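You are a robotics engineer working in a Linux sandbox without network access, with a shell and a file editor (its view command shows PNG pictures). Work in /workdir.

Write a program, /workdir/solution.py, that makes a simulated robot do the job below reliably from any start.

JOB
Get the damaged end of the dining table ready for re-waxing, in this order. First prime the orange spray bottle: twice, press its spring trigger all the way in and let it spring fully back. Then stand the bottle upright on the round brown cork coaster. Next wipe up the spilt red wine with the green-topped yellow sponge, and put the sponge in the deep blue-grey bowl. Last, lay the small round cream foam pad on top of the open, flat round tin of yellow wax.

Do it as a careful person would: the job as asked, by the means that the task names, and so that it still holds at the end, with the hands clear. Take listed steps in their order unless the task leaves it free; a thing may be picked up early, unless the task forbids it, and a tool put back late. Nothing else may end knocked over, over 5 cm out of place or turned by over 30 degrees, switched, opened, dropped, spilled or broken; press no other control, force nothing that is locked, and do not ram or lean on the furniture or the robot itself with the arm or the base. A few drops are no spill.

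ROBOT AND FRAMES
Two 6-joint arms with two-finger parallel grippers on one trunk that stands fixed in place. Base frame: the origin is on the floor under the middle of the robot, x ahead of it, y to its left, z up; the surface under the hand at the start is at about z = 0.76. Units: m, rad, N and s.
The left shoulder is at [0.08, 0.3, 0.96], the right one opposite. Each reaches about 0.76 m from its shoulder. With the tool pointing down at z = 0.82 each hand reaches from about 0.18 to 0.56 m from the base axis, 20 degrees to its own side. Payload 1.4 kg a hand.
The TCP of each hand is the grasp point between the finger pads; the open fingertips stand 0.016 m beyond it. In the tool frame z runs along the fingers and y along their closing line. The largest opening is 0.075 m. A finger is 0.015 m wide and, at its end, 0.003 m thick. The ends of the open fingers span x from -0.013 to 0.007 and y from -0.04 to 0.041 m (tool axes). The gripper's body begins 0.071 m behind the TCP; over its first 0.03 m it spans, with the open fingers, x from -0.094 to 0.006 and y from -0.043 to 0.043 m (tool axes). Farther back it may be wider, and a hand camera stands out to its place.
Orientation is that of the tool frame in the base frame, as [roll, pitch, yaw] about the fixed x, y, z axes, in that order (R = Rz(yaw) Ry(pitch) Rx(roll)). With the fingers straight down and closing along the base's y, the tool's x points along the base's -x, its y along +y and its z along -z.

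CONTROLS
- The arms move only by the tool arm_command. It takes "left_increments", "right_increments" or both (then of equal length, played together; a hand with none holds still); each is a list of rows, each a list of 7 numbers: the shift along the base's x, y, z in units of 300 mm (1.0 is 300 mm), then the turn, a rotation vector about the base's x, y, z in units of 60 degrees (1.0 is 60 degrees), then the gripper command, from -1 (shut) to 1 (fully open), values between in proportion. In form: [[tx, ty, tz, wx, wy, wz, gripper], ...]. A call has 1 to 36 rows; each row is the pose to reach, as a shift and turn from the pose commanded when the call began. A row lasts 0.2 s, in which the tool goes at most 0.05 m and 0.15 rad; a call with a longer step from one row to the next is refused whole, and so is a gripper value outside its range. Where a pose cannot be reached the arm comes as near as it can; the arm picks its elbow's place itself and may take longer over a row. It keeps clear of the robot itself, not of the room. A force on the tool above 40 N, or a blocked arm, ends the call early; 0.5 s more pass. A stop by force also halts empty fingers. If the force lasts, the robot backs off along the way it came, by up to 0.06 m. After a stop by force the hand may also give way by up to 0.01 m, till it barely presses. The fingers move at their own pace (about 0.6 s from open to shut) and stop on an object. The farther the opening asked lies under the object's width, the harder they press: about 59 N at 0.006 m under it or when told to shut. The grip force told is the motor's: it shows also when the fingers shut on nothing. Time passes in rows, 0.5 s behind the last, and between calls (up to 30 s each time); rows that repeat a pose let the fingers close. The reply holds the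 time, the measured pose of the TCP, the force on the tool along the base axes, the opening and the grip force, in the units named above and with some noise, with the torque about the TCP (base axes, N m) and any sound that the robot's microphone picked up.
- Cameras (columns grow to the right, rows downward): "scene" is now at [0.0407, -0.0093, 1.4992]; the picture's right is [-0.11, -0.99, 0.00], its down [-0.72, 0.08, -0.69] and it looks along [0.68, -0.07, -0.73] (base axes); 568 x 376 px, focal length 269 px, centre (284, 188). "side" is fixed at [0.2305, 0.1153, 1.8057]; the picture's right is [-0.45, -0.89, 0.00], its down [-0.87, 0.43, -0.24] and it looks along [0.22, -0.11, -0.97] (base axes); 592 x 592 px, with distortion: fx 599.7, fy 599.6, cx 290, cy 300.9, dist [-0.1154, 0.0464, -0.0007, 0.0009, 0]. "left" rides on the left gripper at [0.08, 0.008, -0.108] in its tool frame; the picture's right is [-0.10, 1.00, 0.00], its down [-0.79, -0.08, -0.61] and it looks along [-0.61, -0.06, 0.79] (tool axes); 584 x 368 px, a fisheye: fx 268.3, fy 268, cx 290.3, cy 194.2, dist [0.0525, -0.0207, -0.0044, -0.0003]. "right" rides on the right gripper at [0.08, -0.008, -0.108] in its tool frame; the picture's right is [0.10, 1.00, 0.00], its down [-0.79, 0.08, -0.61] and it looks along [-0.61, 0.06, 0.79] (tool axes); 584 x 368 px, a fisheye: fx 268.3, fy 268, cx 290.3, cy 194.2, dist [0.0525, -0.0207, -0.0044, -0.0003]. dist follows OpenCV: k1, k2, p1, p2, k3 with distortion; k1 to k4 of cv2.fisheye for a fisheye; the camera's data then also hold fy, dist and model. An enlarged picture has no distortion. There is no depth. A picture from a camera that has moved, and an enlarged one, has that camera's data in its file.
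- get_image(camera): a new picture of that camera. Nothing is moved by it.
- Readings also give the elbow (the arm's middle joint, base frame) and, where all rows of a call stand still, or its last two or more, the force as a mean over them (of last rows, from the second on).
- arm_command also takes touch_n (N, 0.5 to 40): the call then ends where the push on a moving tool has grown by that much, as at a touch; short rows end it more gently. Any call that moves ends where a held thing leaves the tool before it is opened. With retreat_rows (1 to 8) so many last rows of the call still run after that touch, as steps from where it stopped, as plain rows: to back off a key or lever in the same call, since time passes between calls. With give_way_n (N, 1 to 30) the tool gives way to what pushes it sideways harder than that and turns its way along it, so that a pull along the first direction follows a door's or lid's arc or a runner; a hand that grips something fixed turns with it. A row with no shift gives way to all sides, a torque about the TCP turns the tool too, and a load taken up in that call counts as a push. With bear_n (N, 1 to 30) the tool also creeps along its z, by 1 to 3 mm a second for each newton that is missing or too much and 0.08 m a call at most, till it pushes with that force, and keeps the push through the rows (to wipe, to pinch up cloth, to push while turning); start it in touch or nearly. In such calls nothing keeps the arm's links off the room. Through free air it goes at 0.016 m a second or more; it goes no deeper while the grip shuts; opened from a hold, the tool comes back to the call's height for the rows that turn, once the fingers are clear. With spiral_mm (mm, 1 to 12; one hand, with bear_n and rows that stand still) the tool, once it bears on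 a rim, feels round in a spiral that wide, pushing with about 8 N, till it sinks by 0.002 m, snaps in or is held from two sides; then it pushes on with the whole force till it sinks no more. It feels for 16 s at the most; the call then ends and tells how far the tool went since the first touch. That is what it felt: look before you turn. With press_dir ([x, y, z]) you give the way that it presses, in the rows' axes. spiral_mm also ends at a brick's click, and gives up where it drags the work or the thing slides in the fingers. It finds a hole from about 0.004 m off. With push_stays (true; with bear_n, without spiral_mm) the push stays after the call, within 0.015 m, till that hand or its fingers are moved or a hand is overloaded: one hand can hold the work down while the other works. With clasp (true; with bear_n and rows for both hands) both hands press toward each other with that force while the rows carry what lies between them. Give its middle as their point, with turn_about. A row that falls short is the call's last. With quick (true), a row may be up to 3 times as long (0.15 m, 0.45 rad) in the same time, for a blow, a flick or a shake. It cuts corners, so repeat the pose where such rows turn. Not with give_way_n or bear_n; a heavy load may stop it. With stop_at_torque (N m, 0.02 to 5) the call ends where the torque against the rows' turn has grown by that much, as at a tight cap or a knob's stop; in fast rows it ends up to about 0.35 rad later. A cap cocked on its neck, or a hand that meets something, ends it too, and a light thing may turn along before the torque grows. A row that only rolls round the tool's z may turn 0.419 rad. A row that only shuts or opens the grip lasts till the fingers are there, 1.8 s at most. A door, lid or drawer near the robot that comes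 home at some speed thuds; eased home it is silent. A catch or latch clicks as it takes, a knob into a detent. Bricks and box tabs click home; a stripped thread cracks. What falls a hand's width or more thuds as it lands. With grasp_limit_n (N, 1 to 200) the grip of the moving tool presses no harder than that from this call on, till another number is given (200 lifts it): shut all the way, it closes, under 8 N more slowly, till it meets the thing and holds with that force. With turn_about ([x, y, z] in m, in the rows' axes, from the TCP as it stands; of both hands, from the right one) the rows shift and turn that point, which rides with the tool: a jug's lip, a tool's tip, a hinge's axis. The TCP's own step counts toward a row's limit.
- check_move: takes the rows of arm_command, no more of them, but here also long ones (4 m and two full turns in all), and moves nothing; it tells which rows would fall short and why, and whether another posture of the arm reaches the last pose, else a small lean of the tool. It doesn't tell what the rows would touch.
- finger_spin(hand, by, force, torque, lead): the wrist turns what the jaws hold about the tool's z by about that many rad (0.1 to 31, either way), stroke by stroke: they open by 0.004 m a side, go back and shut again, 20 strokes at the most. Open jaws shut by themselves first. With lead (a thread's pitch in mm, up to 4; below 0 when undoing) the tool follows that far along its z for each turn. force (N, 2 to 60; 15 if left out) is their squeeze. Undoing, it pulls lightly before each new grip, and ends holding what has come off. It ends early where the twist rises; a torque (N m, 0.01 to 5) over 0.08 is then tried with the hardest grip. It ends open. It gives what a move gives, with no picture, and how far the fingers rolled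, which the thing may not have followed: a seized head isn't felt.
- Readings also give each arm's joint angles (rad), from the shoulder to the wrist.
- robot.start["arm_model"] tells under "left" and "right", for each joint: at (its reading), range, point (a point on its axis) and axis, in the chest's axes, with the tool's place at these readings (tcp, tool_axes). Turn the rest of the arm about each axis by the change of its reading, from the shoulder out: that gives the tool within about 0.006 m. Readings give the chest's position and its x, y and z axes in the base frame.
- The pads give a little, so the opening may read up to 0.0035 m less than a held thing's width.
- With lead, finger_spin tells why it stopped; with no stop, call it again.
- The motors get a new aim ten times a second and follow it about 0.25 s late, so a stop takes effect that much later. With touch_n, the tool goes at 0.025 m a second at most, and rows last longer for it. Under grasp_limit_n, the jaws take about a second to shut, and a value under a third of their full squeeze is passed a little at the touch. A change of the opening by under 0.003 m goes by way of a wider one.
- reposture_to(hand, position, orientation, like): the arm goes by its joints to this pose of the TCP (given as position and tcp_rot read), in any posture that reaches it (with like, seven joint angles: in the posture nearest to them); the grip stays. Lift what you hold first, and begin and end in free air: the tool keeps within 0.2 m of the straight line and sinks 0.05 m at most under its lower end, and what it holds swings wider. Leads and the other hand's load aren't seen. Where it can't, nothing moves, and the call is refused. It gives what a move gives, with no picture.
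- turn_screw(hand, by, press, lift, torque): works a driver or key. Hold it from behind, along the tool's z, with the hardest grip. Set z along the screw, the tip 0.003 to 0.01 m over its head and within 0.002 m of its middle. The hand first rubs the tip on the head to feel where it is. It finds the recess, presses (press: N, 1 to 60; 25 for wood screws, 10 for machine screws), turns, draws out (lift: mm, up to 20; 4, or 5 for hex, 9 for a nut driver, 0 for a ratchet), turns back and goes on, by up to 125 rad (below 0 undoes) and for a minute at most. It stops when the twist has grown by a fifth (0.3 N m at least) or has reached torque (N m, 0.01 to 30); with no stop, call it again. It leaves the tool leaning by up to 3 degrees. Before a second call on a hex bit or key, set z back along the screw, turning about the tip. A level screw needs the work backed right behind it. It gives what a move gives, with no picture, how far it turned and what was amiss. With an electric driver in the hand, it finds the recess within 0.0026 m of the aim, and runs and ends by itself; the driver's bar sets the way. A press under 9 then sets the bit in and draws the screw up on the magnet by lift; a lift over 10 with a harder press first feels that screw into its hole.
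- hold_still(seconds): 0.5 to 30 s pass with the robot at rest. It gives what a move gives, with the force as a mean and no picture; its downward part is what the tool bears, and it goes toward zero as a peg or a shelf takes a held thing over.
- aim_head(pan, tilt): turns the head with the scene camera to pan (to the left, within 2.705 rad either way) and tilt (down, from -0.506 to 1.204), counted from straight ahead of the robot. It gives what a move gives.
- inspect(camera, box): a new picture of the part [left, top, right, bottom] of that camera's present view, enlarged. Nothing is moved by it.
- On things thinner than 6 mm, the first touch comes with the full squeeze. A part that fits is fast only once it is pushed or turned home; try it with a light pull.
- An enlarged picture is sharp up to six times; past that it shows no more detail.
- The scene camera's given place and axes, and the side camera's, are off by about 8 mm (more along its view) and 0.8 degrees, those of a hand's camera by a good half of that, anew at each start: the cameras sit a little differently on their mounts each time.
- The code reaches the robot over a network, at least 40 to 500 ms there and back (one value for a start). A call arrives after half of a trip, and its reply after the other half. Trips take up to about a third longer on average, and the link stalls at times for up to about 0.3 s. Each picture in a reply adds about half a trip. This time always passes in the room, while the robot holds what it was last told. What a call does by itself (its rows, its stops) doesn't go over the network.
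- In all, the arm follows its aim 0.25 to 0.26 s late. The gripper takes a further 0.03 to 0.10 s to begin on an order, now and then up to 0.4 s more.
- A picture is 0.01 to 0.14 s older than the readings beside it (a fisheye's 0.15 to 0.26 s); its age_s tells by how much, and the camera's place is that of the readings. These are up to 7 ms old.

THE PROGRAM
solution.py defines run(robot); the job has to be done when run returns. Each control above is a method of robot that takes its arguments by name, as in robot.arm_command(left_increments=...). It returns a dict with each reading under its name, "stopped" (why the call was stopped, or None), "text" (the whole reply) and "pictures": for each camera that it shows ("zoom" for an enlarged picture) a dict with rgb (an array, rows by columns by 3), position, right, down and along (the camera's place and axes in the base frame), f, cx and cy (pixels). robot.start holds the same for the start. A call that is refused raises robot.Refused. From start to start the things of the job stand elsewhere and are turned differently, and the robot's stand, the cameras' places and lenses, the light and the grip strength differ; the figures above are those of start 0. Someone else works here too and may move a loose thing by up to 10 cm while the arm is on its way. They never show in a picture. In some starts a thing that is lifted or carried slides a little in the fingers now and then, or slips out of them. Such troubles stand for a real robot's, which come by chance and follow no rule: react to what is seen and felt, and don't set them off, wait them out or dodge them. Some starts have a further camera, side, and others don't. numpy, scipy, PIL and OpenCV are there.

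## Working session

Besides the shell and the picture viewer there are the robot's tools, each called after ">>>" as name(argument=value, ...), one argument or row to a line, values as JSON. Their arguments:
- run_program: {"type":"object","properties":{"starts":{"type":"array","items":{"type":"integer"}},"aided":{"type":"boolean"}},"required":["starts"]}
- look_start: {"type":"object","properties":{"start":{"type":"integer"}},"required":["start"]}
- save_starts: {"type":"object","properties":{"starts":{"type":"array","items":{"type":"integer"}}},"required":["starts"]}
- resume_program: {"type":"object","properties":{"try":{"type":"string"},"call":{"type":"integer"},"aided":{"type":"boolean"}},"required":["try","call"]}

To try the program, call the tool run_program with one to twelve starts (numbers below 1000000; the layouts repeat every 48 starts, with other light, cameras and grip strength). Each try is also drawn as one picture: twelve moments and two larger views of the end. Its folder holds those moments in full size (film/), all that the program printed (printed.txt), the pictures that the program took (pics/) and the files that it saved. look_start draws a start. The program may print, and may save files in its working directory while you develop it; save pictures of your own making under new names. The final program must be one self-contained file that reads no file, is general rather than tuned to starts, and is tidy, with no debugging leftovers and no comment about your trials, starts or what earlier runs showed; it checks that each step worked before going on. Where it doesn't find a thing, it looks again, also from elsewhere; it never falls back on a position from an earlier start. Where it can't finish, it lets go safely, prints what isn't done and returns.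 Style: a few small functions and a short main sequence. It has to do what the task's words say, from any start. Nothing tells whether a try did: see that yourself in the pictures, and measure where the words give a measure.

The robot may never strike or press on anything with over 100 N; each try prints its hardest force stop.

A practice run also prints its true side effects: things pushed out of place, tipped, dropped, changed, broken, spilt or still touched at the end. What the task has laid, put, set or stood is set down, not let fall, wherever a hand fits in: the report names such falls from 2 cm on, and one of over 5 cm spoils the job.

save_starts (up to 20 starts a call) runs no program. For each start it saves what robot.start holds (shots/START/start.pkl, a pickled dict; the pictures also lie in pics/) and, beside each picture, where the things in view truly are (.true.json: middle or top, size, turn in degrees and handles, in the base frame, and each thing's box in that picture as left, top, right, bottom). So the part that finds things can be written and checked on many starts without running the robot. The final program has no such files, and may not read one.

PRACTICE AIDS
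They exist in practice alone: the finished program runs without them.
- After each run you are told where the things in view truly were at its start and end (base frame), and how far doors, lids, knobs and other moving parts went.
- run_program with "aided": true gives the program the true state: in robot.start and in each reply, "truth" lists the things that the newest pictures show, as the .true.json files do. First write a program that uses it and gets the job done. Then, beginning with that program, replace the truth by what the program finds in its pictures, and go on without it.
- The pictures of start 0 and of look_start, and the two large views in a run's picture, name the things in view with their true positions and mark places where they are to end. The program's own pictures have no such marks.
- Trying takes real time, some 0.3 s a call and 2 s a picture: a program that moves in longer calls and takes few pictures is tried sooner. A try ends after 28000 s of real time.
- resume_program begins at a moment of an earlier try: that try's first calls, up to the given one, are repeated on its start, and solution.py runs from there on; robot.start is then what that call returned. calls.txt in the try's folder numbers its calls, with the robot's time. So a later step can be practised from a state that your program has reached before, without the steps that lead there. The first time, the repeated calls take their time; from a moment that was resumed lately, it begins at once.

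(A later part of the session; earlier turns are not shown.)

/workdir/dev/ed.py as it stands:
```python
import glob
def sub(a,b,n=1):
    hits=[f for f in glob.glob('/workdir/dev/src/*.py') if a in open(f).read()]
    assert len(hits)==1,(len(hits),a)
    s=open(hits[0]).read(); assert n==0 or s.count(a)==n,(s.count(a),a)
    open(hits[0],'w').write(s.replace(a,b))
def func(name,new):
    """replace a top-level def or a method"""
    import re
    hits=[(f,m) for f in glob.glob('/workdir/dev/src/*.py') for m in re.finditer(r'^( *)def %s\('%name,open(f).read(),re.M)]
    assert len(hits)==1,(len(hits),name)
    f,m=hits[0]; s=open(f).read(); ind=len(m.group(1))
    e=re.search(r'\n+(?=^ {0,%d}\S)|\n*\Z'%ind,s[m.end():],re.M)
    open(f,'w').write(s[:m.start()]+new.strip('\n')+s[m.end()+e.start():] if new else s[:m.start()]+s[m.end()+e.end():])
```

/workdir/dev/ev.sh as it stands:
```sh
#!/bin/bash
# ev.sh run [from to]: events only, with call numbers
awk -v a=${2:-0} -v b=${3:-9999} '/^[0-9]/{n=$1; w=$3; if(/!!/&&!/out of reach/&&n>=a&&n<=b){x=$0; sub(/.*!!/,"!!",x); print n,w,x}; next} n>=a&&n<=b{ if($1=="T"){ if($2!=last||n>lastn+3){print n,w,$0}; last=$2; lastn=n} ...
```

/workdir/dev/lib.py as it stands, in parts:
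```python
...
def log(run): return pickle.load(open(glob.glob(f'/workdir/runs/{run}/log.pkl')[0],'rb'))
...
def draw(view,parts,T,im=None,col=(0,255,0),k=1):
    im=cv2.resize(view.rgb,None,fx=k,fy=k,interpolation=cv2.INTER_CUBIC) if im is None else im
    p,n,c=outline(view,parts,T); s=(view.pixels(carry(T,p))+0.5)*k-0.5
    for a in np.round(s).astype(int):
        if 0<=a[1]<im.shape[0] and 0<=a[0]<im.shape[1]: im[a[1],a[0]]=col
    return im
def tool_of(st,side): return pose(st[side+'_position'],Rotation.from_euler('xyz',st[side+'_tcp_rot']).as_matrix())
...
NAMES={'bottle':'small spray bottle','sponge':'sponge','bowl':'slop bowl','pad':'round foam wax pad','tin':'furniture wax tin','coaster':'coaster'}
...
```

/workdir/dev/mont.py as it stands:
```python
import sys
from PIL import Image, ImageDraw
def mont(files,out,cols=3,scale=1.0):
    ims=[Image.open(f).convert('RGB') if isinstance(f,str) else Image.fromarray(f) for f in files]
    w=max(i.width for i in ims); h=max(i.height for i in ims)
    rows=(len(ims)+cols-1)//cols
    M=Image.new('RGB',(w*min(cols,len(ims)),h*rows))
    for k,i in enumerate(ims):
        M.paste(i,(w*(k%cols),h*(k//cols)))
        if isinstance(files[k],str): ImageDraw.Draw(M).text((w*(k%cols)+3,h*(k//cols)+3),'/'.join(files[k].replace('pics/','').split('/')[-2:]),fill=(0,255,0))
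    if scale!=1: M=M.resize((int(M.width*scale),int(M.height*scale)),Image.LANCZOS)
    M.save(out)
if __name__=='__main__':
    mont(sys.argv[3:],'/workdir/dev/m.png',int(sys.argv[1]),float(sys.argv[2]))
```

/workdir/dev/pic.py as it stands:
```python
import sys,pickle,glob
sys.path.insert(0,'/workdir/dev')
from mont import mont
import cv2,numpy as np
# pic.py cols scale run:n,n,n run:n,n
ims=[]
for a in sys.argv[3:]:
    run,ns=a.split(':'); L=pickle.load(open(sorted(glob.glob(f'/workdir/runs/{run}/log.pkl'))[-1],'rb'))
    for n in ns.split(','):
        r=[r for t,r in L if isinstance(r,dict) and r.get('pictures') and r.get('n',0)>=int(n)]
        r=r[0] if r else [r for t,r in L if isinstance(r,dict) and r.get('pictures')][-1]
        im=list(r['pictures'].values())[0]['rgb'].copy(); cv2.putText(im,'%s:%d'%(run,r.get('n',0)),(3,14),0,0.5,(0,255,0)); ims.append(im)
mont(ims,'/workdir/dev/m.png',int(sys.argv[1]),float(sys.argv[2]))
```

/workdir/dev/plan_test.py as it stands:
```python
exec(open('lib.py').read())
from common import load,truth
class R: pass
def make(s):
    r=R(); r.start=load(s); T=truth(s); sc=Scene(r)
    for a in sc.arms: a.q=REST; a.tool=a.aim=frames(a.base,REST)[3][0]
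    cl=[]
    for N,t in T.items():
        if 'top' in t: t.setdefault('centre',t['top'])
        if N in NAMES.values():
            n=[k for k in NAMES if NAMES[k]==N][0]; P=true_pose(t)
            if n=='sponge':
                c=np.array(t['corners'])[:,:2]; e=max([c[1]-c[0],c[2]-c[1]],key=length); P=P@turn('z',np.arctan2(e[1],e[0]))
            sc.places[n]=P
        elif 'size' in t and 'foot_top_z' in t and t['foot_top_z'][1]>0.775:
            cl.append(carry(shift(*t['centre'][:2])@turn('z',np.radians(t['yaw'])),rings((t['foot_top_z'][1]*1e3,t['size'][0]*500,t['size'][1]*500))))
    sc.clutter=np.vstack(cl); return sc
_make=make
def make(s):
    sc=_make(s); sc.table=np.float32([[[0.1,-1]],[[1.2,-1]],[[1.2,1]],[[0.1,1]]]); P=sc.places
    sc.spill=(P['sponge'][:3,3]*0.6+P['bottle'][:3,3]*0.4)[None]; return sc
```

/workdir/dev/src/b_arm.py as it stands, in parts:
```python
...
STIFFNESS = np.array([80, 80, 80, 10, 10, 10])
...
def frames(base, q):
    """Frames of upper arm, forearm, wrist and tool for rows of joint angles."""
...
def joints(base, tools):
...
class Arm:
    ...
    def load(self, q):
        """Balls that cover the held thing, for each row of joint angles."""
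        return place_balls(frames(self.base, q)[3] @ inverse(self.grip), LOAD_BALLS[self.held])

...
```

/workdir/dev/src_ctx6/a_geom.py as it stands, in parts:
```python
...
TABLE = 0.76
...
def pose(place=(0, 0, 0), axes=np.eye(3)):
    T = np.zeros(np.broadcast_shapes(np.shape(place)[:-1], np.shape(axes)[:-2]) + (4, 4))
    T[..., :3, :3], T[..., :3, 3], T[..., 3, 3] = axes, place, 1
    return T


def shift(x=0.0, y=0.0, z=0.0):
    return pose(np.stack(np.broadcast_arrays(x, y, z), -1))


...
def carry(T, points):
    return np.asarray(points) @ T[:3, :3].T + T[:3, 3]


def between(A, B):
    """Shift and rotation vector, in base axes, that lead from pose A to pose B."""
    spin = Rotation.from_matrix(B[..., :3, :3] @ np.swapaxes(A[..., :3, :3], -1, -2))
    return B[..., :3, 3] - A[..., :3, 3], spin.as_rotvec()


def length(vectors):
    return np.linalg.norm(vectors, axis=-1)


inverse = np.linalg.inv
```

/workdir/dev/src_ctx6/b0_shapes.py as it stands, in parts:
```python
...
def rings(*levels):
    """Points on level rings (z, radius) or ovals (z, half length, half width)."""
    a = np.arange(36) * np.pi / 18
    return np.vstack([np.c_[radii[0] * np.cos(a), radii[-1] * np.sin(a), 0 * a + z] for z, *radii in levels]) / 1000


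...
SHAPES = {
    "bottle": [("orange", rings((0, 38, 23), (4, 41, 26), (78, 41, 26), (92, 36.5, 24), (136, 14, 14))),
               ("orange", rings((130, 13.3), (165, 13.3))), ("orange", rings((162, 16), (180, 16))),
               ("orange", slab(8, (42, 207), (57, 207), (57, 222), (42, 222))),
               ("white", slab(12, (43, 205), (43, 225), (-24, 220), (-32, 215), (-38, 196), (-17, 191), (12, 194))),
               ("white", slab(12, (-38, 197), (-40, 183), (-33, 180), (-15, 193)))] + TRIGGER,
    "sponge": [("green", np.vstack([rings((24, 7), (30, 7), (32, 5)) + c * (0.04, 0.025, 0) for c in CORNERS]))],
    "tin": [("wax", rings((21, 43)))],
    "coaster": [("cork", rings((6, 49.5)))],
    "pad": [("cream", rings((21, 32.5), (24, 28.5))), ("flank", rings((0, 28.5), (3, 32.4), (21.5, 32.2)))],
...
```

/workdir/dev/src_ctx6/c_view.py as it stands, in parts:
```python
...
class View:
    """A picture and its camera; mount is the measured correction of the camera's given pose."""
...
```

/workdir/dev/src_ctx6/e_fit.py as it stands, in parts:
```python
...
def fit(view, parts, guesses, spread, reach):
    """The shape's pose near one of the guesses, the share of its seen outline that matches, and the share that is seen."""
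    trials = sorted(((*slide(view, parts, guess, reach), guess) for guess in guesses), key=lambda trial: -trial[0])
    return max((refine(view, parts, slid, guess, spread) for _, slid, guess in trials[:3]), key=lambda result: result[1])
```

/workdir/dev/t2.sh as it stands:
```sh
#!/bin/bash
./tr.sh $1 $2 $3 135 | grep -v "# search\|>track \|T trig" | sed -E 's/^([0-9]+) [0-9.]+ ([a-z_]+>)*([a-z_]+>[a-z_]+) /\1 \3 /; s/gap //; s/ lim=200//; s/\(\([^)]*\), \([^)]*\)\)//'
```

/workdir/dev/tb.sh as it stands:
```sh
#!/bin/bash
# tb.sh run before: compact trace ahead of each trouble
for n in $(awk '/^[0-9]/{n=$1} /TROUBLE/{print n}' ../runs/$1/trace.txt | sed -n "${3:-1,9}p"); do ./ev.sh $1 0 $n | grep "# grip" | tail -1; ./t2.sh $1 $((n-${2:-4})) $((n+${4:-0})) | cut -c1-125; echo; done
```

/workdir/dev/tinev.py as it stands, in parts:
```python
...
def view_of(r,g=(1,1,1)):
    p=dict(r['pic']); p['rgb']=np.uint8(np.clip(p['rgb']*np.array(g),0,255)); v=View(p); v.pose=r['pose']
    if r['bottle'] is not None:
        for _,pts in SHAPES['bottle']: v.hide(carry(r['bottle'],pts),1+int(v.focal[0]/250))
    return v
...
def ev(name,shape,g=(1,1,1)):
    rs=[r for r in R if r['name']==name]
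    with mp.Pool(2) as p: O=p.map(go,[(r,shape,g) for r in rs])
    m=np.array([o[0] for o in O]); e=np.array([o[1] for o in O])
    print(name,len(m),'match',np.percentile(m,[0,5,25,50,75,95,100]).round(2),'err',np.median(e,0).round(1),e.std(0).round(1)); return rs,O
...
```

View /workdir/dev/m.png

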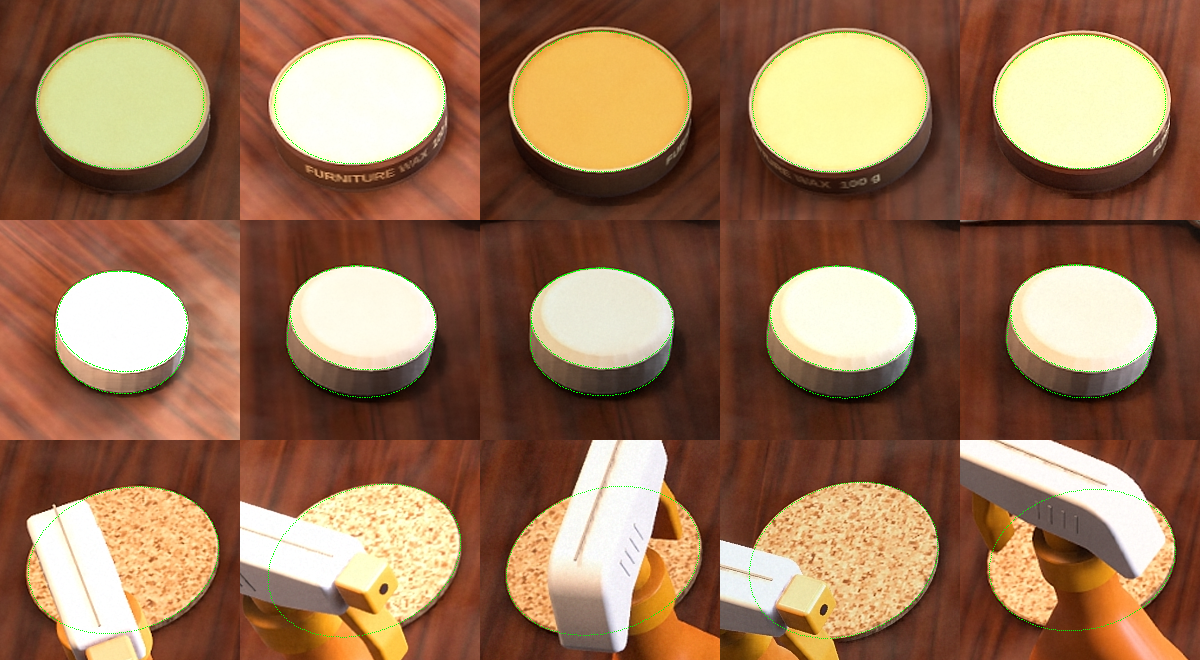

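```bash
cd /workdir/dev && cat > /tmp/t.py <<'E'
import sys; sys.path.insert(0,'/workdir/dev')
from tinev import *
for r in (43.5,44,44.5,45):
    print(r,end=' '); ev('tin',[("wax",rings((22,r)))])
for r in (50,50.5):
    print(r,end=' '); ev('coaster',[("cork",rings((6,r)))])
rs,O=ev('lid',[("wax",rings((22,44)))])
mont([r['pic']['rgb'] for r in rs],'m.png',6,0.35)
E
python3 /tmp/t.py
```

```text
43.5 tin 75 match [0.46 0.69 0.92 0.96 0.98 0.98 0.98] err [-2.3 -0.3  0.8] [1.1 0.7 1.3]
44 tin 75 match [0.79 0.88 0.95 0.97 0.98 0.98 0.98] err [-0.8 -0.  -1.1] [1.5 0.6 1.9]
44.5 tin 75 match [0.89 0.92 0.96 0.98 0.98 0.98 0.98] err [ 0.6  0.2 -2.7] [1.5 0.7 2. ]
45 tin 75 match [0.43 0.68 0.77 0.86 0.91 0.98 0.98] err [ 1.6  0.3 -3.7] [1.3 0.7 1.6]
50 coaster 75 match [0.79 0.82 0.87 0.92 0.96 0.98 0.98] err [-1.2 -0.7  0.8] [0.7 0.6 0.5]
50.5 coaster 75 match [0.82 0.84 0.89 0.91 0.97 0.98 0.98] err [-0.3 -0.3 -0.7] [0.8 0.6 0.6]
lid 6 match [0.32 0.33 0.34 0.35 0.37 0.37 0.37] err [-12.   10.5   0.5] [2.2 3.  0.1]
```

View /workdir/dev/m.png

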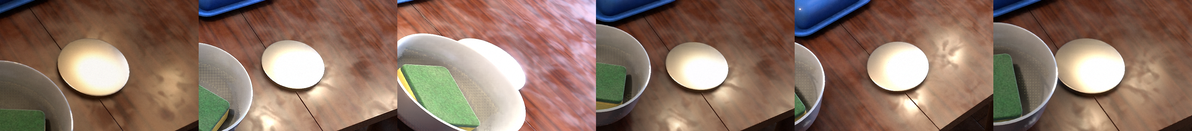

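```bash
cd /workdir/dev && cat trkset.py trkev.py
```

```text
from lib import *
import os
D=[]
for d in sorted(sum((glob.glob('../runs/'+a) for a in sys.argv[1:]),[])):
    run=os.path.basename(d); L=log(run); M=[r for t,r in L if t=='mounts'][0]
    for i,(t,r) in enumerate(L):
        if t=='track':
            name,side,place,seen,op=r; c=L[i-1][1]
            D.append(dict(run=run.replace('start',''),n=c['n'],name=name,pic=c['pictures'][side],mount=M[1+(side=='right')],open=np.uint8(op),place=place,seen=seen,pinch='pick_up' not in c['stack'] and name=='bottle'))
pickle.dump(D,open('trkset.pkl','wb')); print(len(D))
from lib import *
import multiprocessing as mp
D=[d for d in pickle.load(open('trkset.pkl','rb')) if d['name'] in sys.argv[1].split(',')]
class A: side='x'; aim=0; play=lambda s,x:0
def go(a):
    i,moved=a; d=D[i]; v=View(d['pic'],d['mount']); v.open=np.float32(d['open'])
    out=[]
    import lib; lib.dbg=lambda *a: out.append(a); lib.keep=lambda t,x: out.append(x[3])
    S=type('S',(),{'view':lambda s,c:v,'failures':0})(); place=d['place']
    second=i and D[i-1]['run']==d['run'] and D[i-1]['name']==d['name'] and d['n']-D[i-1]['n']<10
    if moved:
        rng=np.random.default_rng(i); a=rng.uniform(0,7); place=shift(*(rng.uniform(0.05,0.1)*np.array([np.cos(a),np.sin(a)])))@d['seen']
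    point=np.array([0,0,0.19 if d['name']=='bottle' else 0.02])
    lib.track(S,A(),d['name'],place,point,0.012 if second and not moved else 0.04)
    return out[0][-2],length(carry(out[1],point)-carry(d['seen'],point)),out[1]
with mp.Pool(2) as p:
    R=p.map(go,[(i,0) for i in range(len(D))]); F=p.map(go,[(i,1) for i in range(0,len(D))]) if len(sys.argv)>2 else R
for key in sorted({(d['name'],d['pinch']) for d in D}):
    I=[i for i,d in enumerate(D) if (d['name'],d['pinch'])==key]
    print(key,len(I),'low',np.sort([R[i][0] for i in I])[:8].round(2),'median %.2f'%np.median([R[i][0] for i in I]),'false',np.sort([F[i][0] for i in I if F[i][1]>0.015])[-10:].round(2))
    print('   changed',[(D[i]['run'],D[i]['n'],round(R[i][1]*1000)) for i in I if R[i][1]>0.003])
ims=[]
for i in sorted(range(len(D)),key=lambda i:R[i][0]-20*R[i][1])[:6]:
    d=D[i]; v=View(d['pic'],d['mount']); im=v.rgb.copy(); draw(v,SHAPES[d['name']],d['seen'],im,(255,0,0)); draw(v,SHAPES[d['name']],R[i][2],im); im=im[:300,130:454].copy(); cv2.putText(im,'%s:%d %.2f'%(d['run'],d['n'],R[i][0]),(3,290),0,0.5,(0,255,255)); ims.append(im)
mont(ims,'m.png',3,1)
```

```bash
cd /workdir/dev && python3 trkset.py '02[0-8]_start*' && cat > /tmp/t.py <<'E'
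import sys; sys.path.insert(0,'/workdir/dev')
from lib import *
import multiprocessing as mp
D=[d for d in pickle.load(open('trkset.pkl','rb')) if d['name']=='tin']
def go(a):
    d,z,r=a; v=View(d['pic'],d['mount']); v.open=np.float32(d['open'])
    S,m,sh=fit(v,[("wax",rings((z,r)))],[d['place']],[0.015,0.015,0.007,.06,.06,.001],0.025)
    return np.r_[m,1000*(carry(S,[0,0,.021])-carry(d['place'],[0,0,.021]))]
for z,r in((21,43),(22,43.7),(22,44.3),(22,45)):
    with mp.Pool(2) as p: O=np.array(p.map(go,[(d,z,r) for d in D]))
    print(r,len(O),np.percentile(O[:,0],[0,10,50,90]).round(2),np.median(O[:,1:],0).round(1),O[:,1:].std(0).round(1))
E
python3 /tmp/t.py; cat > /tmp/u.py <<'E'
import sys; sys.path.insert(0,'/workdir/dev')
from lib import *
import os,multiprocessing as mp
def go(d):
    L=log(os.path.basename(d)); T={}
    for t,r in L:
        if isinstance(r,dict):
            for x in r.get('truth',[]): T[x['name']]=dict(x,centre=x.get('centre',x.get('top')))
    g=[l.split() for l in open(d+'/trace.txt') if '# grip pad' in l]
    if not g or not T: return
    side=g[-1][3]; c=np.array(T[NAMES['tin']]['centre']); base=np.array([.06,.3 if side=='left' else -.3]); u=(c[:2]-base)/length(c[:2]-base); o=(T[NAMES['pad']]['centre']-c)[:2]
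    return round(1000*length(c[:2]-base)),round(1000*o@u),round(1000*o@[-u[1],u[0]])
with mp.Pool(2) as p: R=[r for r in p.map(go,sorted(glob.glob('../runs/02[0-7]_start*'))) if r]
print(sorted(R))
E
python3 /tmp/u.py
```

```text
43.5 tin 75 match [0.46 0.69 0.92 0.96 0.98 0.98 0.98] err [-2.3 -0.3  0.8] [1.1 0.7 1.3]
44 tin 75 match [0.79 0.88 0.95 0.97 0.98 0.98 0.98] err [-0.8 -0.  -1.1] [1.5 0.6 1.9]
44.5 tin 75 match [0.89 0.92 0.96 0.98 0.98 0.98 0.98] err [ 0.6  0.2 -2.7] [1.5 0.7 2. ]
45 tin 75 match [0.43 0.68 0.77 0.86 0.91 0.98 0.98] err [ 1.6  0.3 -3.7] [1.3 0.7 1.6]
50 coaster 75 match [0.79 0.82 0.87 0.92 0.96 0.98 0.98] err [-1.2 -0.7  0.8] [0.7 0.6 0.5]
50.5 coaster 75 match [0.82 0.84 0.89 0.91 0.97 0.98 0.98] err [-0.3 -0.3 -0.7] [0.8 0.6 0.6]
lid 6 match [0.32 0.33 0.34 0.35 0.37 0.37 0.37] err [-12.   10.5   0.5] [2.2 3.  0.1]
[(398, -4, 0), (487, -3, -2), (487, -2, -2), (577, 3, 12), (594, 4, -2), (601, 4, 3), (602, 2, 1), (602, 2, 5), (607, -9, -4), (608, 0, -1), (622, 4, 0), (628, -1, 0), (640, -3, -1), (645, -3, 2), (648, -5, 2), (649, 3, -1), (657, 3, 0), (664, -4, 1), (664, -3, -2), (664, 2, 0), (667, -2, 3), (670, -4, 5), (670, 1, 4), (671, -2, 4), (684, -11, -2), (692, -3, 4), (696, -14, 2), (700, -3, 4), (705, 0, 0), (710, 0, -3), (710, 2, -2), (716, -9, 3), (718, -1, 1), (724, -2, 3), (724, -1, 4)]Traceback (most recent call last):
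  File "/workdir/dev/trkset.py", line 5, in <module>
    run=os.path.basename(d); L=log(run); M=[r for t,r in L if t=='mounts'][0]
                                           ~~~~~~~~~~~~~~~~~~~~~~~~~~~~~~~^^^
IndexError: list index out of range
```

```bash
cd /workdir/dev && sed -i "s/M=\[r for t,r in L if t=='mounts'\]\[0\]/M=next((r for t,r in L if t=='mounts'),None)/" trkset.py && python3 trkset.py '02[0-8]_start*'; cat > /tmp/t.py <<'E'
import sys; sys.path.insert(0,'/workdir/dev')
from lib import *
import multiprocessing as mp
D=[d for d in pickle.load(open('trkset.pkl','rb')) if d['name']=='tin']
def go(a):
    d,z,r=a; v=View(d['pic'],d['mount']); v.open=np.float32(d['open'])
    S,m,sh=fit(v,[("wax",rings((z,r)))],[d['place']],[0.015,0.015,0.007,.06,.06,.001],0.025)
    return np.r_[m,1000*(carry(S,[0,0,.021])-carry(d['place'],[0,0,.021]))]
for z,r in((21,43),(22,43.7),(22,44.3),(22,45)):
    with mp.Pool(2) as p: O=np.array(p.map(go,[(d,z,r) for d in D]))
    print(r,len(O),np.percentile(O[:,0],[0,10,50,90]).round(2),np.median(O[:,1:],0).round(1),O[:,1:].std(0).round(1))
E
python3 /tmp/t.py; ./ev.sh 029_254 386 470 | head -20; awk '/^[0-9]/{n=$1} /search pad/&&n>361&&n<450{print n,$0}' ../runs/029_254/trace.txt | awk '{if($(NF-2)>0.3) print}' | head -14 | cut -c1-120; python3 pic.py 4 0.55 029_254:365,371,375,393
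```

```text
715
43 41 [0.72 0.89 0.97 0.98] [-1.8  5.5  0.7] [5.7 4.1 2.7]
43.7 41 [0.72 0.89 0.97 0.98] [-0.7  4.7 -1.4] [5.7 4.2 2.6]
44.3 41 [0.72 0.89 0.97 0.98] [ 0.7  4.2 -2.2] [5.8 4.3 2.6]
45 41 [0.72 0.9  0.97 0.98] [ 2.7  4.3 -3. ] [5.9 4.7 2.7]
386 pick_up>settle>line T pad [.671, -.133, .785] .801
386 # INJECT tin [-.034 .014]
386 # bring .43 [[.539 1.228 .776 .352 .011 .011]] [.038 -.003 .008]
387 hover_home>bring>travel !! stopped in row 20 (right hand): the held thing left the tool; the commanded pose is now the measure
387 # TROUBLE the pad is not held well
422 # anchor tin [.038 -.008 -.034] .932 1.0
434 # anchor tin [.024 -.012 .027] .717 1.0
443 # TROUBLE the pad was not found
367    # search pad [0.663 0.032 0.782] [0.655 0.033 0.781] 0.333 0.95 False
368    # search pad [ 0.767 -0.273  0.782] [ 0.793 -0.265  0.76 ] 0.369 0.647 True
394    # search pad [0.592 0.012 0.87 ] [ 0.615 -0.011  0.784] 0.437 1.0 False
396    # search pad [ 0.623 -0.016  0.782] [ 0.616 -0.011  0.783] 0.403 1.0 False
397    # search pad [ 0.795 -0.286  0.782] [ 0.793 -0.268  0.76 ] 0.305 1.0 True
399    # search pad [ 0.772 -0.186  0.782] [ 0.814 -0.201  0.761] 0.301 1.0 True
405    # search pad [0.592 0.012 0.87 ] [ 0.615 -0.01   0.783] 0.409 1.0 False
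407    # search pad [ 0.625 -0.015  0.782] [ 0.616 -0.01   0.783] 0.431 1.0 False
415    # search pad [0.592 0.012 0.87 ] [ 0.617 -0.012  0.783] 0.374 1.0 False
417    # search pad [ 0.626 -0.014  0.782] [ 0.617 -0.011  0.782] 0.374 1.0 False
424    # search pad [ 0.424 -0.377  0.782] [ 0.43  -0.376  0.761] 0.51 0.591 True
430    # search pad [ 0.703 -0.364  0.782] [ 0.701 -0.371  0.76 ] 0.331 0.395 True
431    # search pad [ 0.699 -0.36   0.782] [ 0.701 -0.371  0.76 ] 0.316 0.39 True
435    # search pad [0.592 0.012 0.87 ] [0.592 0.007 0.781] 0.358 0.921 False
```

View /workdir/dev/m.png

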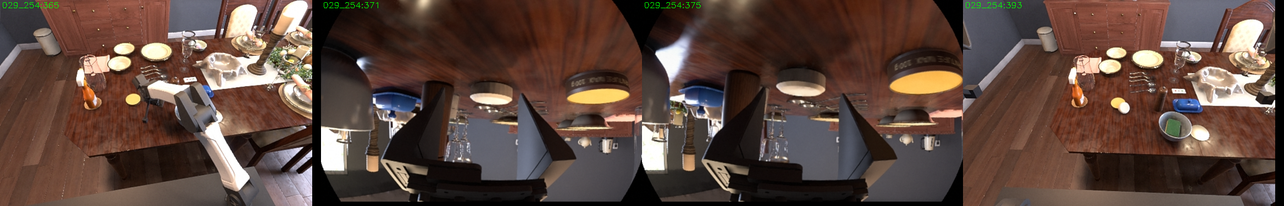

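```bash
cd /workdir/dev && cat > /tmp/t.py <<'E'
import glob,re,collections,numpy as np
T=collections.defaultdict(list); S=collections.defaultdict(list)
for d in sorted(glob.glob('/workdir/runs/02[0-9]_start*')):
    tag=d[-12:].split('/')[-1].replace('start',''); n=0
    for l in open(d+'/trace.txt'):
        if l[0].isdigit(): n=int(l.split()[0]); w=l.split()[1:3]
        f=l.split()
        if f[:2]==['#','track'] and '029' not in d: T[f[2]].append((float(f[-2]),tag,n))
        if f[:2]==['#','search']:
            k=-3 if f[-1] in('True','False') else -2
            m,sh=float(f[k]),float(f[k+1])
            if m*min(1,sh/.35)>0.42 and not (f[2] in('tin','pad') and f[-1]=='True') and not (f[2]=='coaster' and f[-1]=='False'): S[f[2]].append((m,sh,tag,n))
for k,v in T.items(): print('track',k,len(v),[x[0] for x in sorted(v)[:12]])
for k,v in S.items(): print('search',k,len(v),np.histogram([x[0] for x in v],[.42,.5,.55,.6,.65,.7,.8,1])[0],[x for x in sorted(v) if 0.5<x[0]<0.65][:7] if k in('tin','pad','coaster') else '')
E
python3 /tmp/t.py
```

```text
track bottle 440 [0.2, 0.204, 0.213, 0.222, 0.222, 0.234, 0.238, 0.25, 0.254, 0.257, 0.276, 0.279]
track sponge 92 [0.574, 0.604, 0.8, 0.819, 0.872, 0.878, 0.883, 0.892, 0.898, 0.913, 0.921, 0.921]
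track bowl 43 [0.535, 0.606, 0.714, 0.857, 0.896, 0.898, 0.9, 0.901, 0.906, 0.907, 0.911, 0.928]
track pad 99 [0.0, 0.0, 0.0, 0.309, 0.531, 0.545, 0.559, 0.564, 0.614, 0.618, 0.636, 0.643]
track tin 41 [0.356, 0.667, 0.721, 0.756, 0.815, 0.838, 0.868, 0.871, 0.879, 0.902, 0.905, 0.914]
search sponge 221 [  3   2   0   0   1   6 209] 
search tin 192 [  6   6   6   3   0  14 157] [(0.502, 1.0, '024_178', 33), (0.509, 1.0, '021_178', 33), (0.521, 1.0, '8_61234', 253), (0.525, 1.0, '021_178', 266), (0.525, 1.0, '024_178', 241), (0.546, 0.396, '025_189', 35), (0.565, 0.546, '029_250', 734)]
search coaster 281 [  3   0   0   4   8  37 229] [(0.604, 0.719, '8_61234', 140), (0.609, 0.669, '029_254', 279), (0.624, 0.708, '029_254', 278), (0.626, 0.7, '029_254', 280)]
search pad 330 [ 60   3   5   9   1   3 249] [(0.502, 0.492, '029_250', 566), (0.502, 0.772, '029_250', 475), (0.505, 0.643, '029_250', 778), (0.578, 1.0, '029_253', 415), (0.584, 1.0, '029_253', 414), (0.586, 0.376, '029_250', 488), (0.59, 0.374, '029_250', 489)]
search bottle 528 [  3   4  18  41  74 211 177] 
search bowl 155 [  0   0   0   3   4  38 110] 
```

```bash
cd /workdir/dev && cat > /tmp/e.py <<'E'
import sys; sys.path.insert(0,'/workdir/dev')
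from ed import *
sub('rings((21, 43))','rings((22, 44.3))')
sub('rings((6, 49.5))','rings((6, 50.3))')
E
python3 /tmp/e.py; python3 trkev.py pad,sponge,bowl 1 | cut -c1-200
```

```text
('bowl', False) 43 low [0.54 0.7  0.72 0.89 0.9  0.91 0.92 0.93] median 0.96 false [0.23 0.24 0.24 0.25 0.29 0.3  0.35 0.36 0.43 0.58]
   changed []
('pad', False) 99 low [0.   0.   0.   0.   0.53 0.56 0.56 0.56] median 0.75 false [0.73 0.76 0.76 0.77 0.79 0.79 0.79 0.79 0.8  0.81]
   changed [('021_177', 235, 9), ('024_177', 202, 7), ('026_185', 328, 47), ('026_198', 198, 8)]
('sponge', False) 92 low [0.57 0.61 0.78 0.8  0.82 0.88 0.88 0.89] median 0.98 false [0.34 0.34 0.35 0.36 0.4  0.43 0.43 0.43 0.44 0.45]
   changed []
```

View /workdir/dev/m.png

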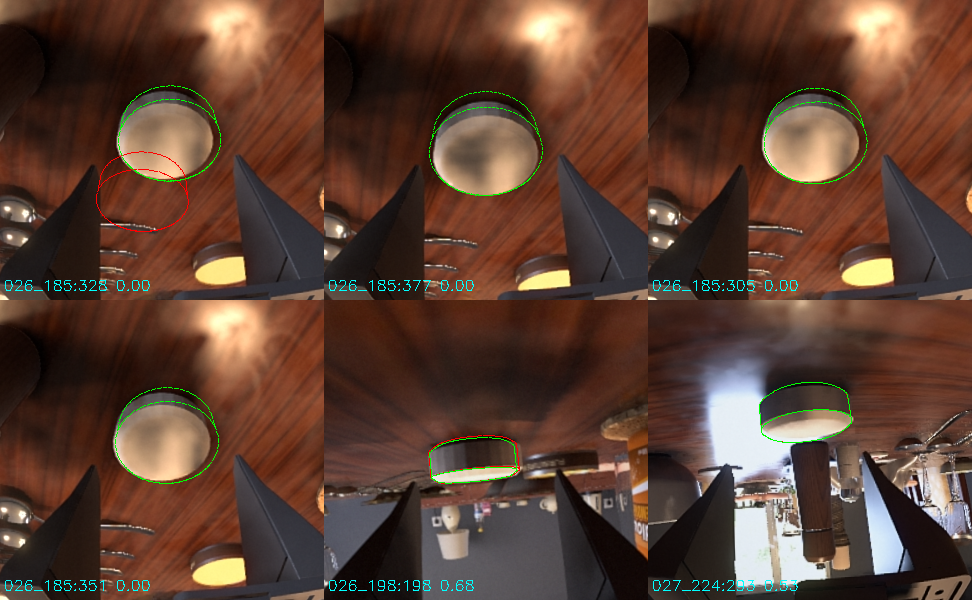

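```bash
cd /workdir/dev && cat > /tmp/t.py <<'E'
import glob,re,collections,numpy as np
B=collections.defaultdict(set); T=collections.defaultdict(list)
for d in sorted(glob.glob('/workdir/runs/02[0-8]_start*')):
    for l in open(d+'/trace.txt'):
        f=l.split()
        if f[:2]==['#','grip']: name=f[2]
        if f[:2]==['#','bring']: B[name].add((round(1000*np.linalg.norm(np.float32(re.findall(r'\[([^\[\]]*)\]',l)[-1].split()))),d))
        if f[:2]==['#','track'] and float(f[-2])>0.44: T[f[2]].append(round(1000*np.linalg.norm(np.float32(re.findall(r'\[([^\[\]]*)\]',l)[0].split()))))
for k,v in B.items(): print('bias',k,len(v),[x[0] for x in sorted(v)[-12:]])
for k,v in T.items(): print('track',k,len(v),sorted(v)[-12:])
E
python3 /tmp/t.py; ./tb.sh 029_253 7 1,1 2; ./ev.sh 029_253 330 420 | grep -v "T spo" | head -30;  ./ev.sh 029_83456 200 340 | grep -v " T " | head -50
```

```text
bias bottle 64 [12, 12, 13, 13, 15, 16, 17, 21, 22, 23, 34, 35]
bias sponge 43 [11, 11, 12, 13, 14, 15, 15, 20, 21, 21, 22, 22]
bias pad 46 [18, 18, 19, 19, 20, 21, 22, 24, 24, 24, 25, 25]
track bottle 425 [20, 21, 21, 21, 21, 21, 22, 22, 25, 32, 34, 34]
track sponge 92 [11, 11, 11, 13, 13, 13, 14, 20, 20, 21, 22, 22]
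track bowl 43 [9, 9, 10, 11, 11, 12, 14, 15, 15, 15, 22, 22]
track pad 95 [16, 17, 17, 18, 19, 20, 22, 23, 23, 23, 24, 24]
track tin 40 [9, 10, 12, 13, 13, 13, 14, 14, 14, 14, 14, 45]
44 # grip bottle right 102 [[.981 .833 1.32 -.406 -.166 -.029]]
62 pick_up>line R n4 d[4.2 9.5 93.6] p[.407 .285 .989] F[-.4 -.8 -1.1] .0237/54.9 !! stopped in row 4 (right hand):
 T bot [.406, .26, .876] 65.0 6
63 pick_up>line R n4 d[4.1 10.4 93.4] p[.408 .287 .99] F[.5 . -1.] .0239/54.6 !! stopped in row 4 (right hand): the
 T bot [.407, .261, .876] 65.0 6
64 pick_up>line R n4 d[2.7 8.1 93.] p[.415 .298 1.027] F[-7.2 -11.2 -8.1] .0237/55.3 
 T bot [.422, .284, .908] 65.0 2
65 settle>line R n2 d[-6.5 -8. -1.9] p[.404 .286 .99] F[.1 .4 -2.2] .0237/54.9 !! stopped in row 2 (right hand): the 
 T bot [.402, .261, .876] 66.0 6
66 settle>line R n4 d[-. 1.2 90.5] p[.403 .283 .99] F[.9 1. -1.9] .0237/55.1 !! stopped in row 4 (right hand): the ar
 T bot [.399, .257, .876] 66.0 7
67 settle>line R n4 d[1.4 4. 91.] p[.403 .285 .99] F[2.9 3.8 -.7] .0239/55.0 !! stopped in row 4 (right hand): the ar
 T bot [.401, .258, .876] 66.0 7
68 settle>line R n4 d[1.5 2.6 91.] p[.403 .282 .989] F[-.3 -1.2 -.8] .0239/55.1 !! stopped in row 4 (right hand): the
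 T bot [.399, .256, .876] 66.0 7
69 settle>line R n4 d[1. 5. 91.5] p[.403 .284 .989] F[-.3 -.1 -.9] .0235/55.5 !! stopped in row 4 (right hand): the a
 T bot [.4, .257, .876] 65.0 7
 # TROUBLE stopped in row 4 (right hand): the arm was blocked; the commanded pose is now the measured one
 # bring 2.339 [[1.033 .847 1.299 -.4 -.014 -.002]] [-.008 .01 .022]
 # travel 0 .391 -.002 .065
70 bring>travel R n12 d[9. 11.7 73.8] p[.411 .289 .99] F[-.2 -.3 -2.3] .0232/54.9 !! stopped in row 12 (right hand): t
 T bot [.412, .266, .875] 59.0 4
71 bring>travel R n3 d[.9 6.7 73.3] p[.412 .291 .989] F[.1 -.5 -.8] .0237/55.5 !! stopped in row 3 (right hand): the a
 T bot [.413, .271, .874] 59.0 3

330 # at home pad .187
333 # INJECT pad [.006 .053]
333 # direct [.611 4.269]
333 # grip pad left 443 [[-.5 1.259 .79 .308 .017 .017]]
339 # moved pad [-.004 -.054 -.002]
339 # TROUBLE the pad has been moved
350 # at home pad .187
353 # direct [1.613 4.348]
353 # grip pad left 428 [[-.548 1.356 .63 .309 .14 .122]]
358 # moved pad [.003 -.001 -.003]
361 # track pad [.004 -.012 .001] [-4. -. -.] .751 1.0
366 # track pad [. -. -.001] [-3. -. .] .693 1.0
373 put_home>pick_up>jaws T pad [.635, -.076, .772] .784
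377 # INJECT tin [-.002 .049]
377 # bring .078 [[-.18 .929 1.407 -.028 .219 .194]] [.005 -.012 .001]
381 # moved tin [.005 -.048 -.003]
381 # bring 1.478 [[-.135 .434 2.086 -.232 .056 .049]] [.005 -.012 .001]
385 # bring .005 [[-.324 .971 1.329 -.01 -.086 -.075]] [.005 -.012 .001]
386 hover_home>bring>travel T pad [.654, .119, .827] .84
389 # moved tin [.004 -. -.003]
391 # track tin [.006 .003 -.003] [-2. . .] .981 1.0
411 # at home pad .521
411 # TROUBLE the pad did not come to rest in the middle of the tin
203 # track sponge [. .001 -.] [-1. -. -.] .981 1.0
209 # bring .007 [[.544 .735 1.617 .44 .138 -.028]] [-. .003 .001]
210 # scrub [.466 -.085 .76] [.045 .036 .035] [-.055 -.055 .] [.055 .055 .]
214 # bring .66 [[.255 .503 1.88 .385 .035 -.3]] [-. .003 .001]
218 # wine left 0 .0
218 # INJECT bowl [.032 -.005]
218 # bring inf [[.027 1.405 .24 1.148 .14 -.023]] [-. .003 .001]
218 # TROUBLE the sponge cannot be brought to its place with this grip
218 # bring .653 [[.255 .667 1.743 .358 .035 -.3]] [-. .003 .001]
231 # at home sponge .15
234 # direct [inf 2.64]
234 # relay 1.692 [.512 .014 .76]
234 # grip sponge right 30 [[.248 .666 1.743 .359 .019 -.343]]
238 # moved sponge [. . -.]
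240 # track sponge [. .002 .001] [-1. -. -2.] .981 1.0
246 # track sponge [-. . .] [-1. -. -.] .981 1.0
256 # bring 2.564 [[-.005 1.029 .979 .79 -.152 -.789]] [-. .003 .002]
260 # moved bowl [. -. -.]
262 # track bowl [.001 -.003 -.002] [-2. -1. -.] .957 .423
275 # at home sponge .002
281 # at home pad .218
284 # INJECT pad [-.026 .037]
284 # direct [11.111 inf]
284 # relay 11.731 [.631 -.046 .76]
284 # grip pad left 470 [[-.622 1.151 1.103 -.031 -.334 -.246]]
295 # moved pad [. . .]
298 # track pad [.01 .008 .015] [1. . .] .47 1.0
302 # track pad [.004 .006 .004] [-1. -2. .] .47 1.0
304 # TROUBLE the fingers did not close on the pad
314 # at home pad .218
317 # direct [11.316 inf]
317 # relay 11.851 [.631 -.045 .76]
317 # grip pad left 430 [[-.535 1.346 .71 .135 .162 .115]]
327 # moved pad [. . .]
330 # track pad [.006 .004 -.017] [1. 1. -.] .643 1.0
334 # track pad [.005 . .001] [. 1. -.] .861 1.0
```

```bash
cd /workdir/dev && awk '/^[0-9]/{n=$1} /search (pad|tin)/&&n>392{print n,$0}' ../runs/029_253/trace.txt | awk '{if($(NF-2)>0.3) print}' | head -14 | cut -c1-120; cat lag.py; cat feas.py
```

```text
402    # search pad [0.657 0.117 0.808] [0.656 0.109 0.783] 0.925 1.0 False
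405    # search tin [0.651 0.114 0.784] [0.652 0.114 0.761] 0.886 0.588 True
406    # search tin [0.649 0.116 0.781] [0.653 0.115 0.761] 0.88 0.588 True
409    # search tin [0.651 0.114 0.784] [0.652 0.115 0.761] 0.89 0.612 True
410    # search tin [0.651 0.114 0.781] [0.652 0.115 0.761] 0.89 0.612 True
411    # search tin [ 0.463 -0.346  0.781] [ 0.423 -0.356  0.76 ] 0.793 0.335 False
414    # search pad [0.656 0.109 0.805] [0.671 0.112 0.766] 0.584 1.0 False
415    # search pad [0.67  0.109 0.782] [0.671 0.112 0.766] 0.578 1.0 False
425    # search tin [ 0.423 -0.356  0.781] [ 0.415 -0.364  0.76 ] 0.347 1.0 False
426    # search tin [ 0.426 -0.362  0.781] [ 0.416 -0.366  0.76 ] 0.34 1.0 False
433    # search tin [ 0.423 -0.356  0.781] [ 0.418 -0.367  0.76 ] 0.325 1.0 False
434    # search tin [0.651 0.116 0.781] [0.653 0.115 0.761] 0.909 0.612 True
442    # search tin [ 0.423 -0.356  0.781] [ 0.415 -0.366  0.76 ] 0.336 1.0 False
443    # search tin [ 0.423 -0.361  0.781] [ 0.415 -0.365  0.76 ] 0.381 1.0 False
from lib import *
import os
R=[]
for d in sorted(sum((glob.glob('../runs/'+a) for a in sys.argv[1:]),[])):
    L=log(os.path.basename(d)); aim={s:tool_of(L[0][1],s) for s in('left','right')}
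    for t,r in L:
        if t=='arm_command':
            s='left' if 'left_increments' in r['kw'] else 'right'; row=np.array(r['kw'][s+'_increments'][-1]); A=aim[s]
            B=pose(A[:3,3]+row[:3]*0.3,Rotation.from_rotvec(row[3:6]*np.pi/3).as_matrix()@A[:3,:3]); T=tool_of(r,s)
            m,w=between(T,B); R.append((length(m),length(w),d[8:11]+d[-3:],r['n'],len(r['kw'][s+'_increments']),(r['stopped'] or '')[:50],r['stack'][-2:],m))
            aim[s]=T if r['stopped'] else B
R=[r for r in R if 'left the' not in r[5]]
for r in sorted(R,key=lambda r:-r[0])[:40]: print('%.3f %.3f'%r[:2],*r[2:])
exec(open('plan_test.py').read())
import time
def plan(scene,name,grips,goals):
    costs = lambda places, *work: np.array([grip_costs(scene, arm, name, places, *work) for arm in scene.arms])
    place=scene.places[name]; direct = costs(place[None], grips, goals)[:, 0]
    out='%s%.1f'%('LR'[direct.min(1).argmin()],direct.min())
    if direct.min()>DETOUR:
        places = free_places(scene, scene.arms[0], name)
        first=costs(place[None], GRIPS[name], ())
        moving = (first + costs(places, (GRIPS[name][1], None, 0), ())).min((0, 2))
        move, spin = between(place, places)
        second=costs(places, grips, goals).min((0, 2))
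        total = moving + second + 2 * length(move) + 0.2 * length(spin) * (name != "pad")
        k=total.argmin()
        out+='[%.1f=%.1f+%.1f]'%(total.min(),moving[k],second[k])
        if total.min()+DETOUR<direct.min(): scene.places[name]=places[k]; out+='*'
    return out.ljust(22)
for s in map(int,sys.argv[1:]):
    sc=make(s); t=time.time(); P=sc.places
    sc.spill=(P['sponge'][:3,3]*0.6+P['bottle'][:3,3]*0.4)[None]
    o=[plan(sc,'bottle',PINCHES,())]
    o.append(plan(sc,'bottle',GRIPS['bottle'],[resting(P['coaster'][:3,3]+[0,0,.006])])); P['bottle']=pose(P['coaster'][:3,3])@pose(axes=P['bottle'][:3,:3])
    o.append(plan(sc,'sponge',GRIPS['sponge'],[resting(sc.spill[0]),resting(P['bowl'][:3,3]+[0,0,.018])])); del P['sponge']
    o.append(plan(sc,'pad',GRIPS['pad'],[resting(P['tin'][:3,3]+[0,0,.021],slack=True)]))
    print(s,*o,'%.0fs'%(time.time()-t),flush=True)
```

```bash
cd /workdir/dev && cat > /tmp/t.py <<'E'
import sys; sys.path.insert(0,'/workdir/dev')
from tinev import *
L=log('029_254'); M=[r for t,r in L if t=='mounts'][0]; ims=[]
for t,r in L:
    if t=='get_image': wide=r['pictures'].get('scene')
    if t=='inspect' and r['n'] in(396,407):
        w=View(wide,M[0]); v=View(r['pictures']['zoom']); v.pose=w.pose@inverse(w.given)@v.given
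        for sl in (0.08,0.2,0.4):
            S,m,sh=fit(v,SHAPES['pad'],[shift(.623,-.016,TABLE+.021)],[.03,.03,.01,sl,sl,.001],.04); print(sl,carry(S,[0,0,.012]),S[:3,2],m); ims.append(draw(v,SHAPES['pad'],S))
mont(ims,'m.png',3,0.6)
rs=[r for r in R if r['name']=='pad'][::3]
E=np.array([np.r_[1000*(S[:3,3]-np.r_[r['true'][:2],TABLE]),m] for r in rs for S,m,sh in [fit(view_of(r),SHAPES['pad'],[shift(*r['point'][:2],TABLE)],[.03,.03,.01,.2,.2,.001],.04)]]); print(E.mean(0),E.std(0))
E
python3 /tmp/t.py; cat > sag.py <<'E'
from lib import *
import os,multiprocessing as mp
def go(d):
    L=log(os.path.basename(d)); aim={s:tool_of(L[0][1],s) for s in('left','right')}; R=[]
    for t,r in L:
        if t=='arm_command':
            s='left' if 'left_increments' in r['kw'] else 'right'; row=np.array(r['kw'][s+'_increments'][-1]); A=aim[s]
            B=pose(A[:3,3]+row[:3]*0.3,Rotation.from_rotvec(row[3:6]*np.pi/3).as_matrix()@A[:3,:3]); T=tool_of(r,s)
            aim[s]=T if r['stopped'] else B
            if 0.018<r[s+'_finger_gap']<0.033 and r[s+'_grasp_force']>30 and ('bring' in r['stack'] or r['stack'][-2]=='settle'):
                base=np.array([.06,.3 if s=='left' else -.3,.96]); q=joints(base,T); h=lambda q:frames(base,q)[3][:,2,3]
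                lev=np.array([(h(q+c)-h(q))[0]/.01 for c in .01*np.eye(6)]); R.append((4.2*(lev**2/STIFFNESS).sum(),between(T,B)[0][2],'blocked' in (r['stopped'] or ''),lev[1]))
    R=np.array(R)
    if len(R): return round(1000*R[:,0].max()),round(100*R[:,3].max()),round(1000*max(R[R[:,2]==0,1],default=0)),int(R[:,2].sum())
with mp.Pool(2) as p: print(sorted(r for r in p.map(go,sorted(glob.glob('../runs/02*_start*')+glob.glob('../runs/01[6-9]_start*'))) if r))
E
python3 sag.py
```

```text
0.08 [ 0.61  -0.011  0.801] [-0.156 -0.024  0.987] 0.6862745098039216
0.2 [ 0.611 -0.011  0.799] [-0.185 -0.034  0.982] 0.6977886977886978
0.4 [ 0.611 -0.011  0.799] [-0.19  -0.036  0.981] 0.7058823529411765
0.08 [ 0.61  -0.01   0.801] [-0.137 -0.008  0.991] 0.6255924170616114
0.2 [ 0.611 -0.01   0.799] [-0.163 -0.015  0.986] 0.6457831325301204
0.4 [ 0.611 -0.01   0.799] [-0.167 -0.017  0.986] 0.6481927710843374
[-3.489  0.26   4.042  0.95 ] [0.97  0.943 0.844 0.022]
[(11, -34, 17, 0), (15, -37, 22, 0), (15, -26, 22, 0), (16, -30, 22, 0), (17, -31, 23, 0), (17, -26, 27, 0), (18, -35, 32, 0), (20, -30, 38, 0), (21, -37, 37, 0), (22, -49, 36, 0), (23, -37, 33, 0), (24, -52, 25, 0), (24, -51, 23, 0), (24, -51, 29, 0), (24, -36, 32, 0), (24, -35, 31, 0), (24, -33, 32, 0), (25, -40, 37, 0), (25, -39, 43, 0), (26, -35, 42, 0), (26, -31, 31, 0), (27, -54, 40, 0), (27, -53, 30, 0), (27, -52, 41, 0), (27, -39, 37, 0), (27, -36, 35, 0), (27, -35, 32, 0), (27, -35, 42, 0), (27, -33, 31, 0), (28, -54, 45, 0), (28, -53, 31, 0), (28, -53, 36, 0), (28, -53, 44, 0), (28, -39, 41, 0), (28, -37, 35, 0), (28, -35, 37, 0), (28, -33, 46, 0), (28, -32, 46, 0), (28, -31, 41, 0), (29, -54, 45, 0), (29, -52, 45, 0), (29, -46, 46, 0), (29, -35, 45, 0), (29, -31, 38, 0), (30, -31, 50, 0), (32, -55, 28, 0), (32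, -34, 51, 0), (34, -34, 45, 0), (34, -34, 52, 0), (35, -57, 59, 0), (35, -35, 40, 0), (35, -29, 54, 0), (36, -45, 44, 0), (36, -42, 49, 0), (36, -35, 43, 0), (37, -47, 58, 0), (37, -45, 50, 0), (37, -42, 40, 0), (38, -52, 59, 0), (39, -34, 54, 0), (39, -28, 65, 0), (43, -38, 64, 0), (43, -37, 63, 0), (45, -38, 65, 0), (48, -35, 77, 0), (49, -54, 76, 0), (51, -54, 70, 0), (51, -34, 82, 0), (54, -68, 60, 0), (54, -57, 62, 0), (55, -46, 61, 3), (55, -46, 63, 2), (55, -45, 52, 0), (57, -32, 71, 14), (60, -43, 63, 2)]
```

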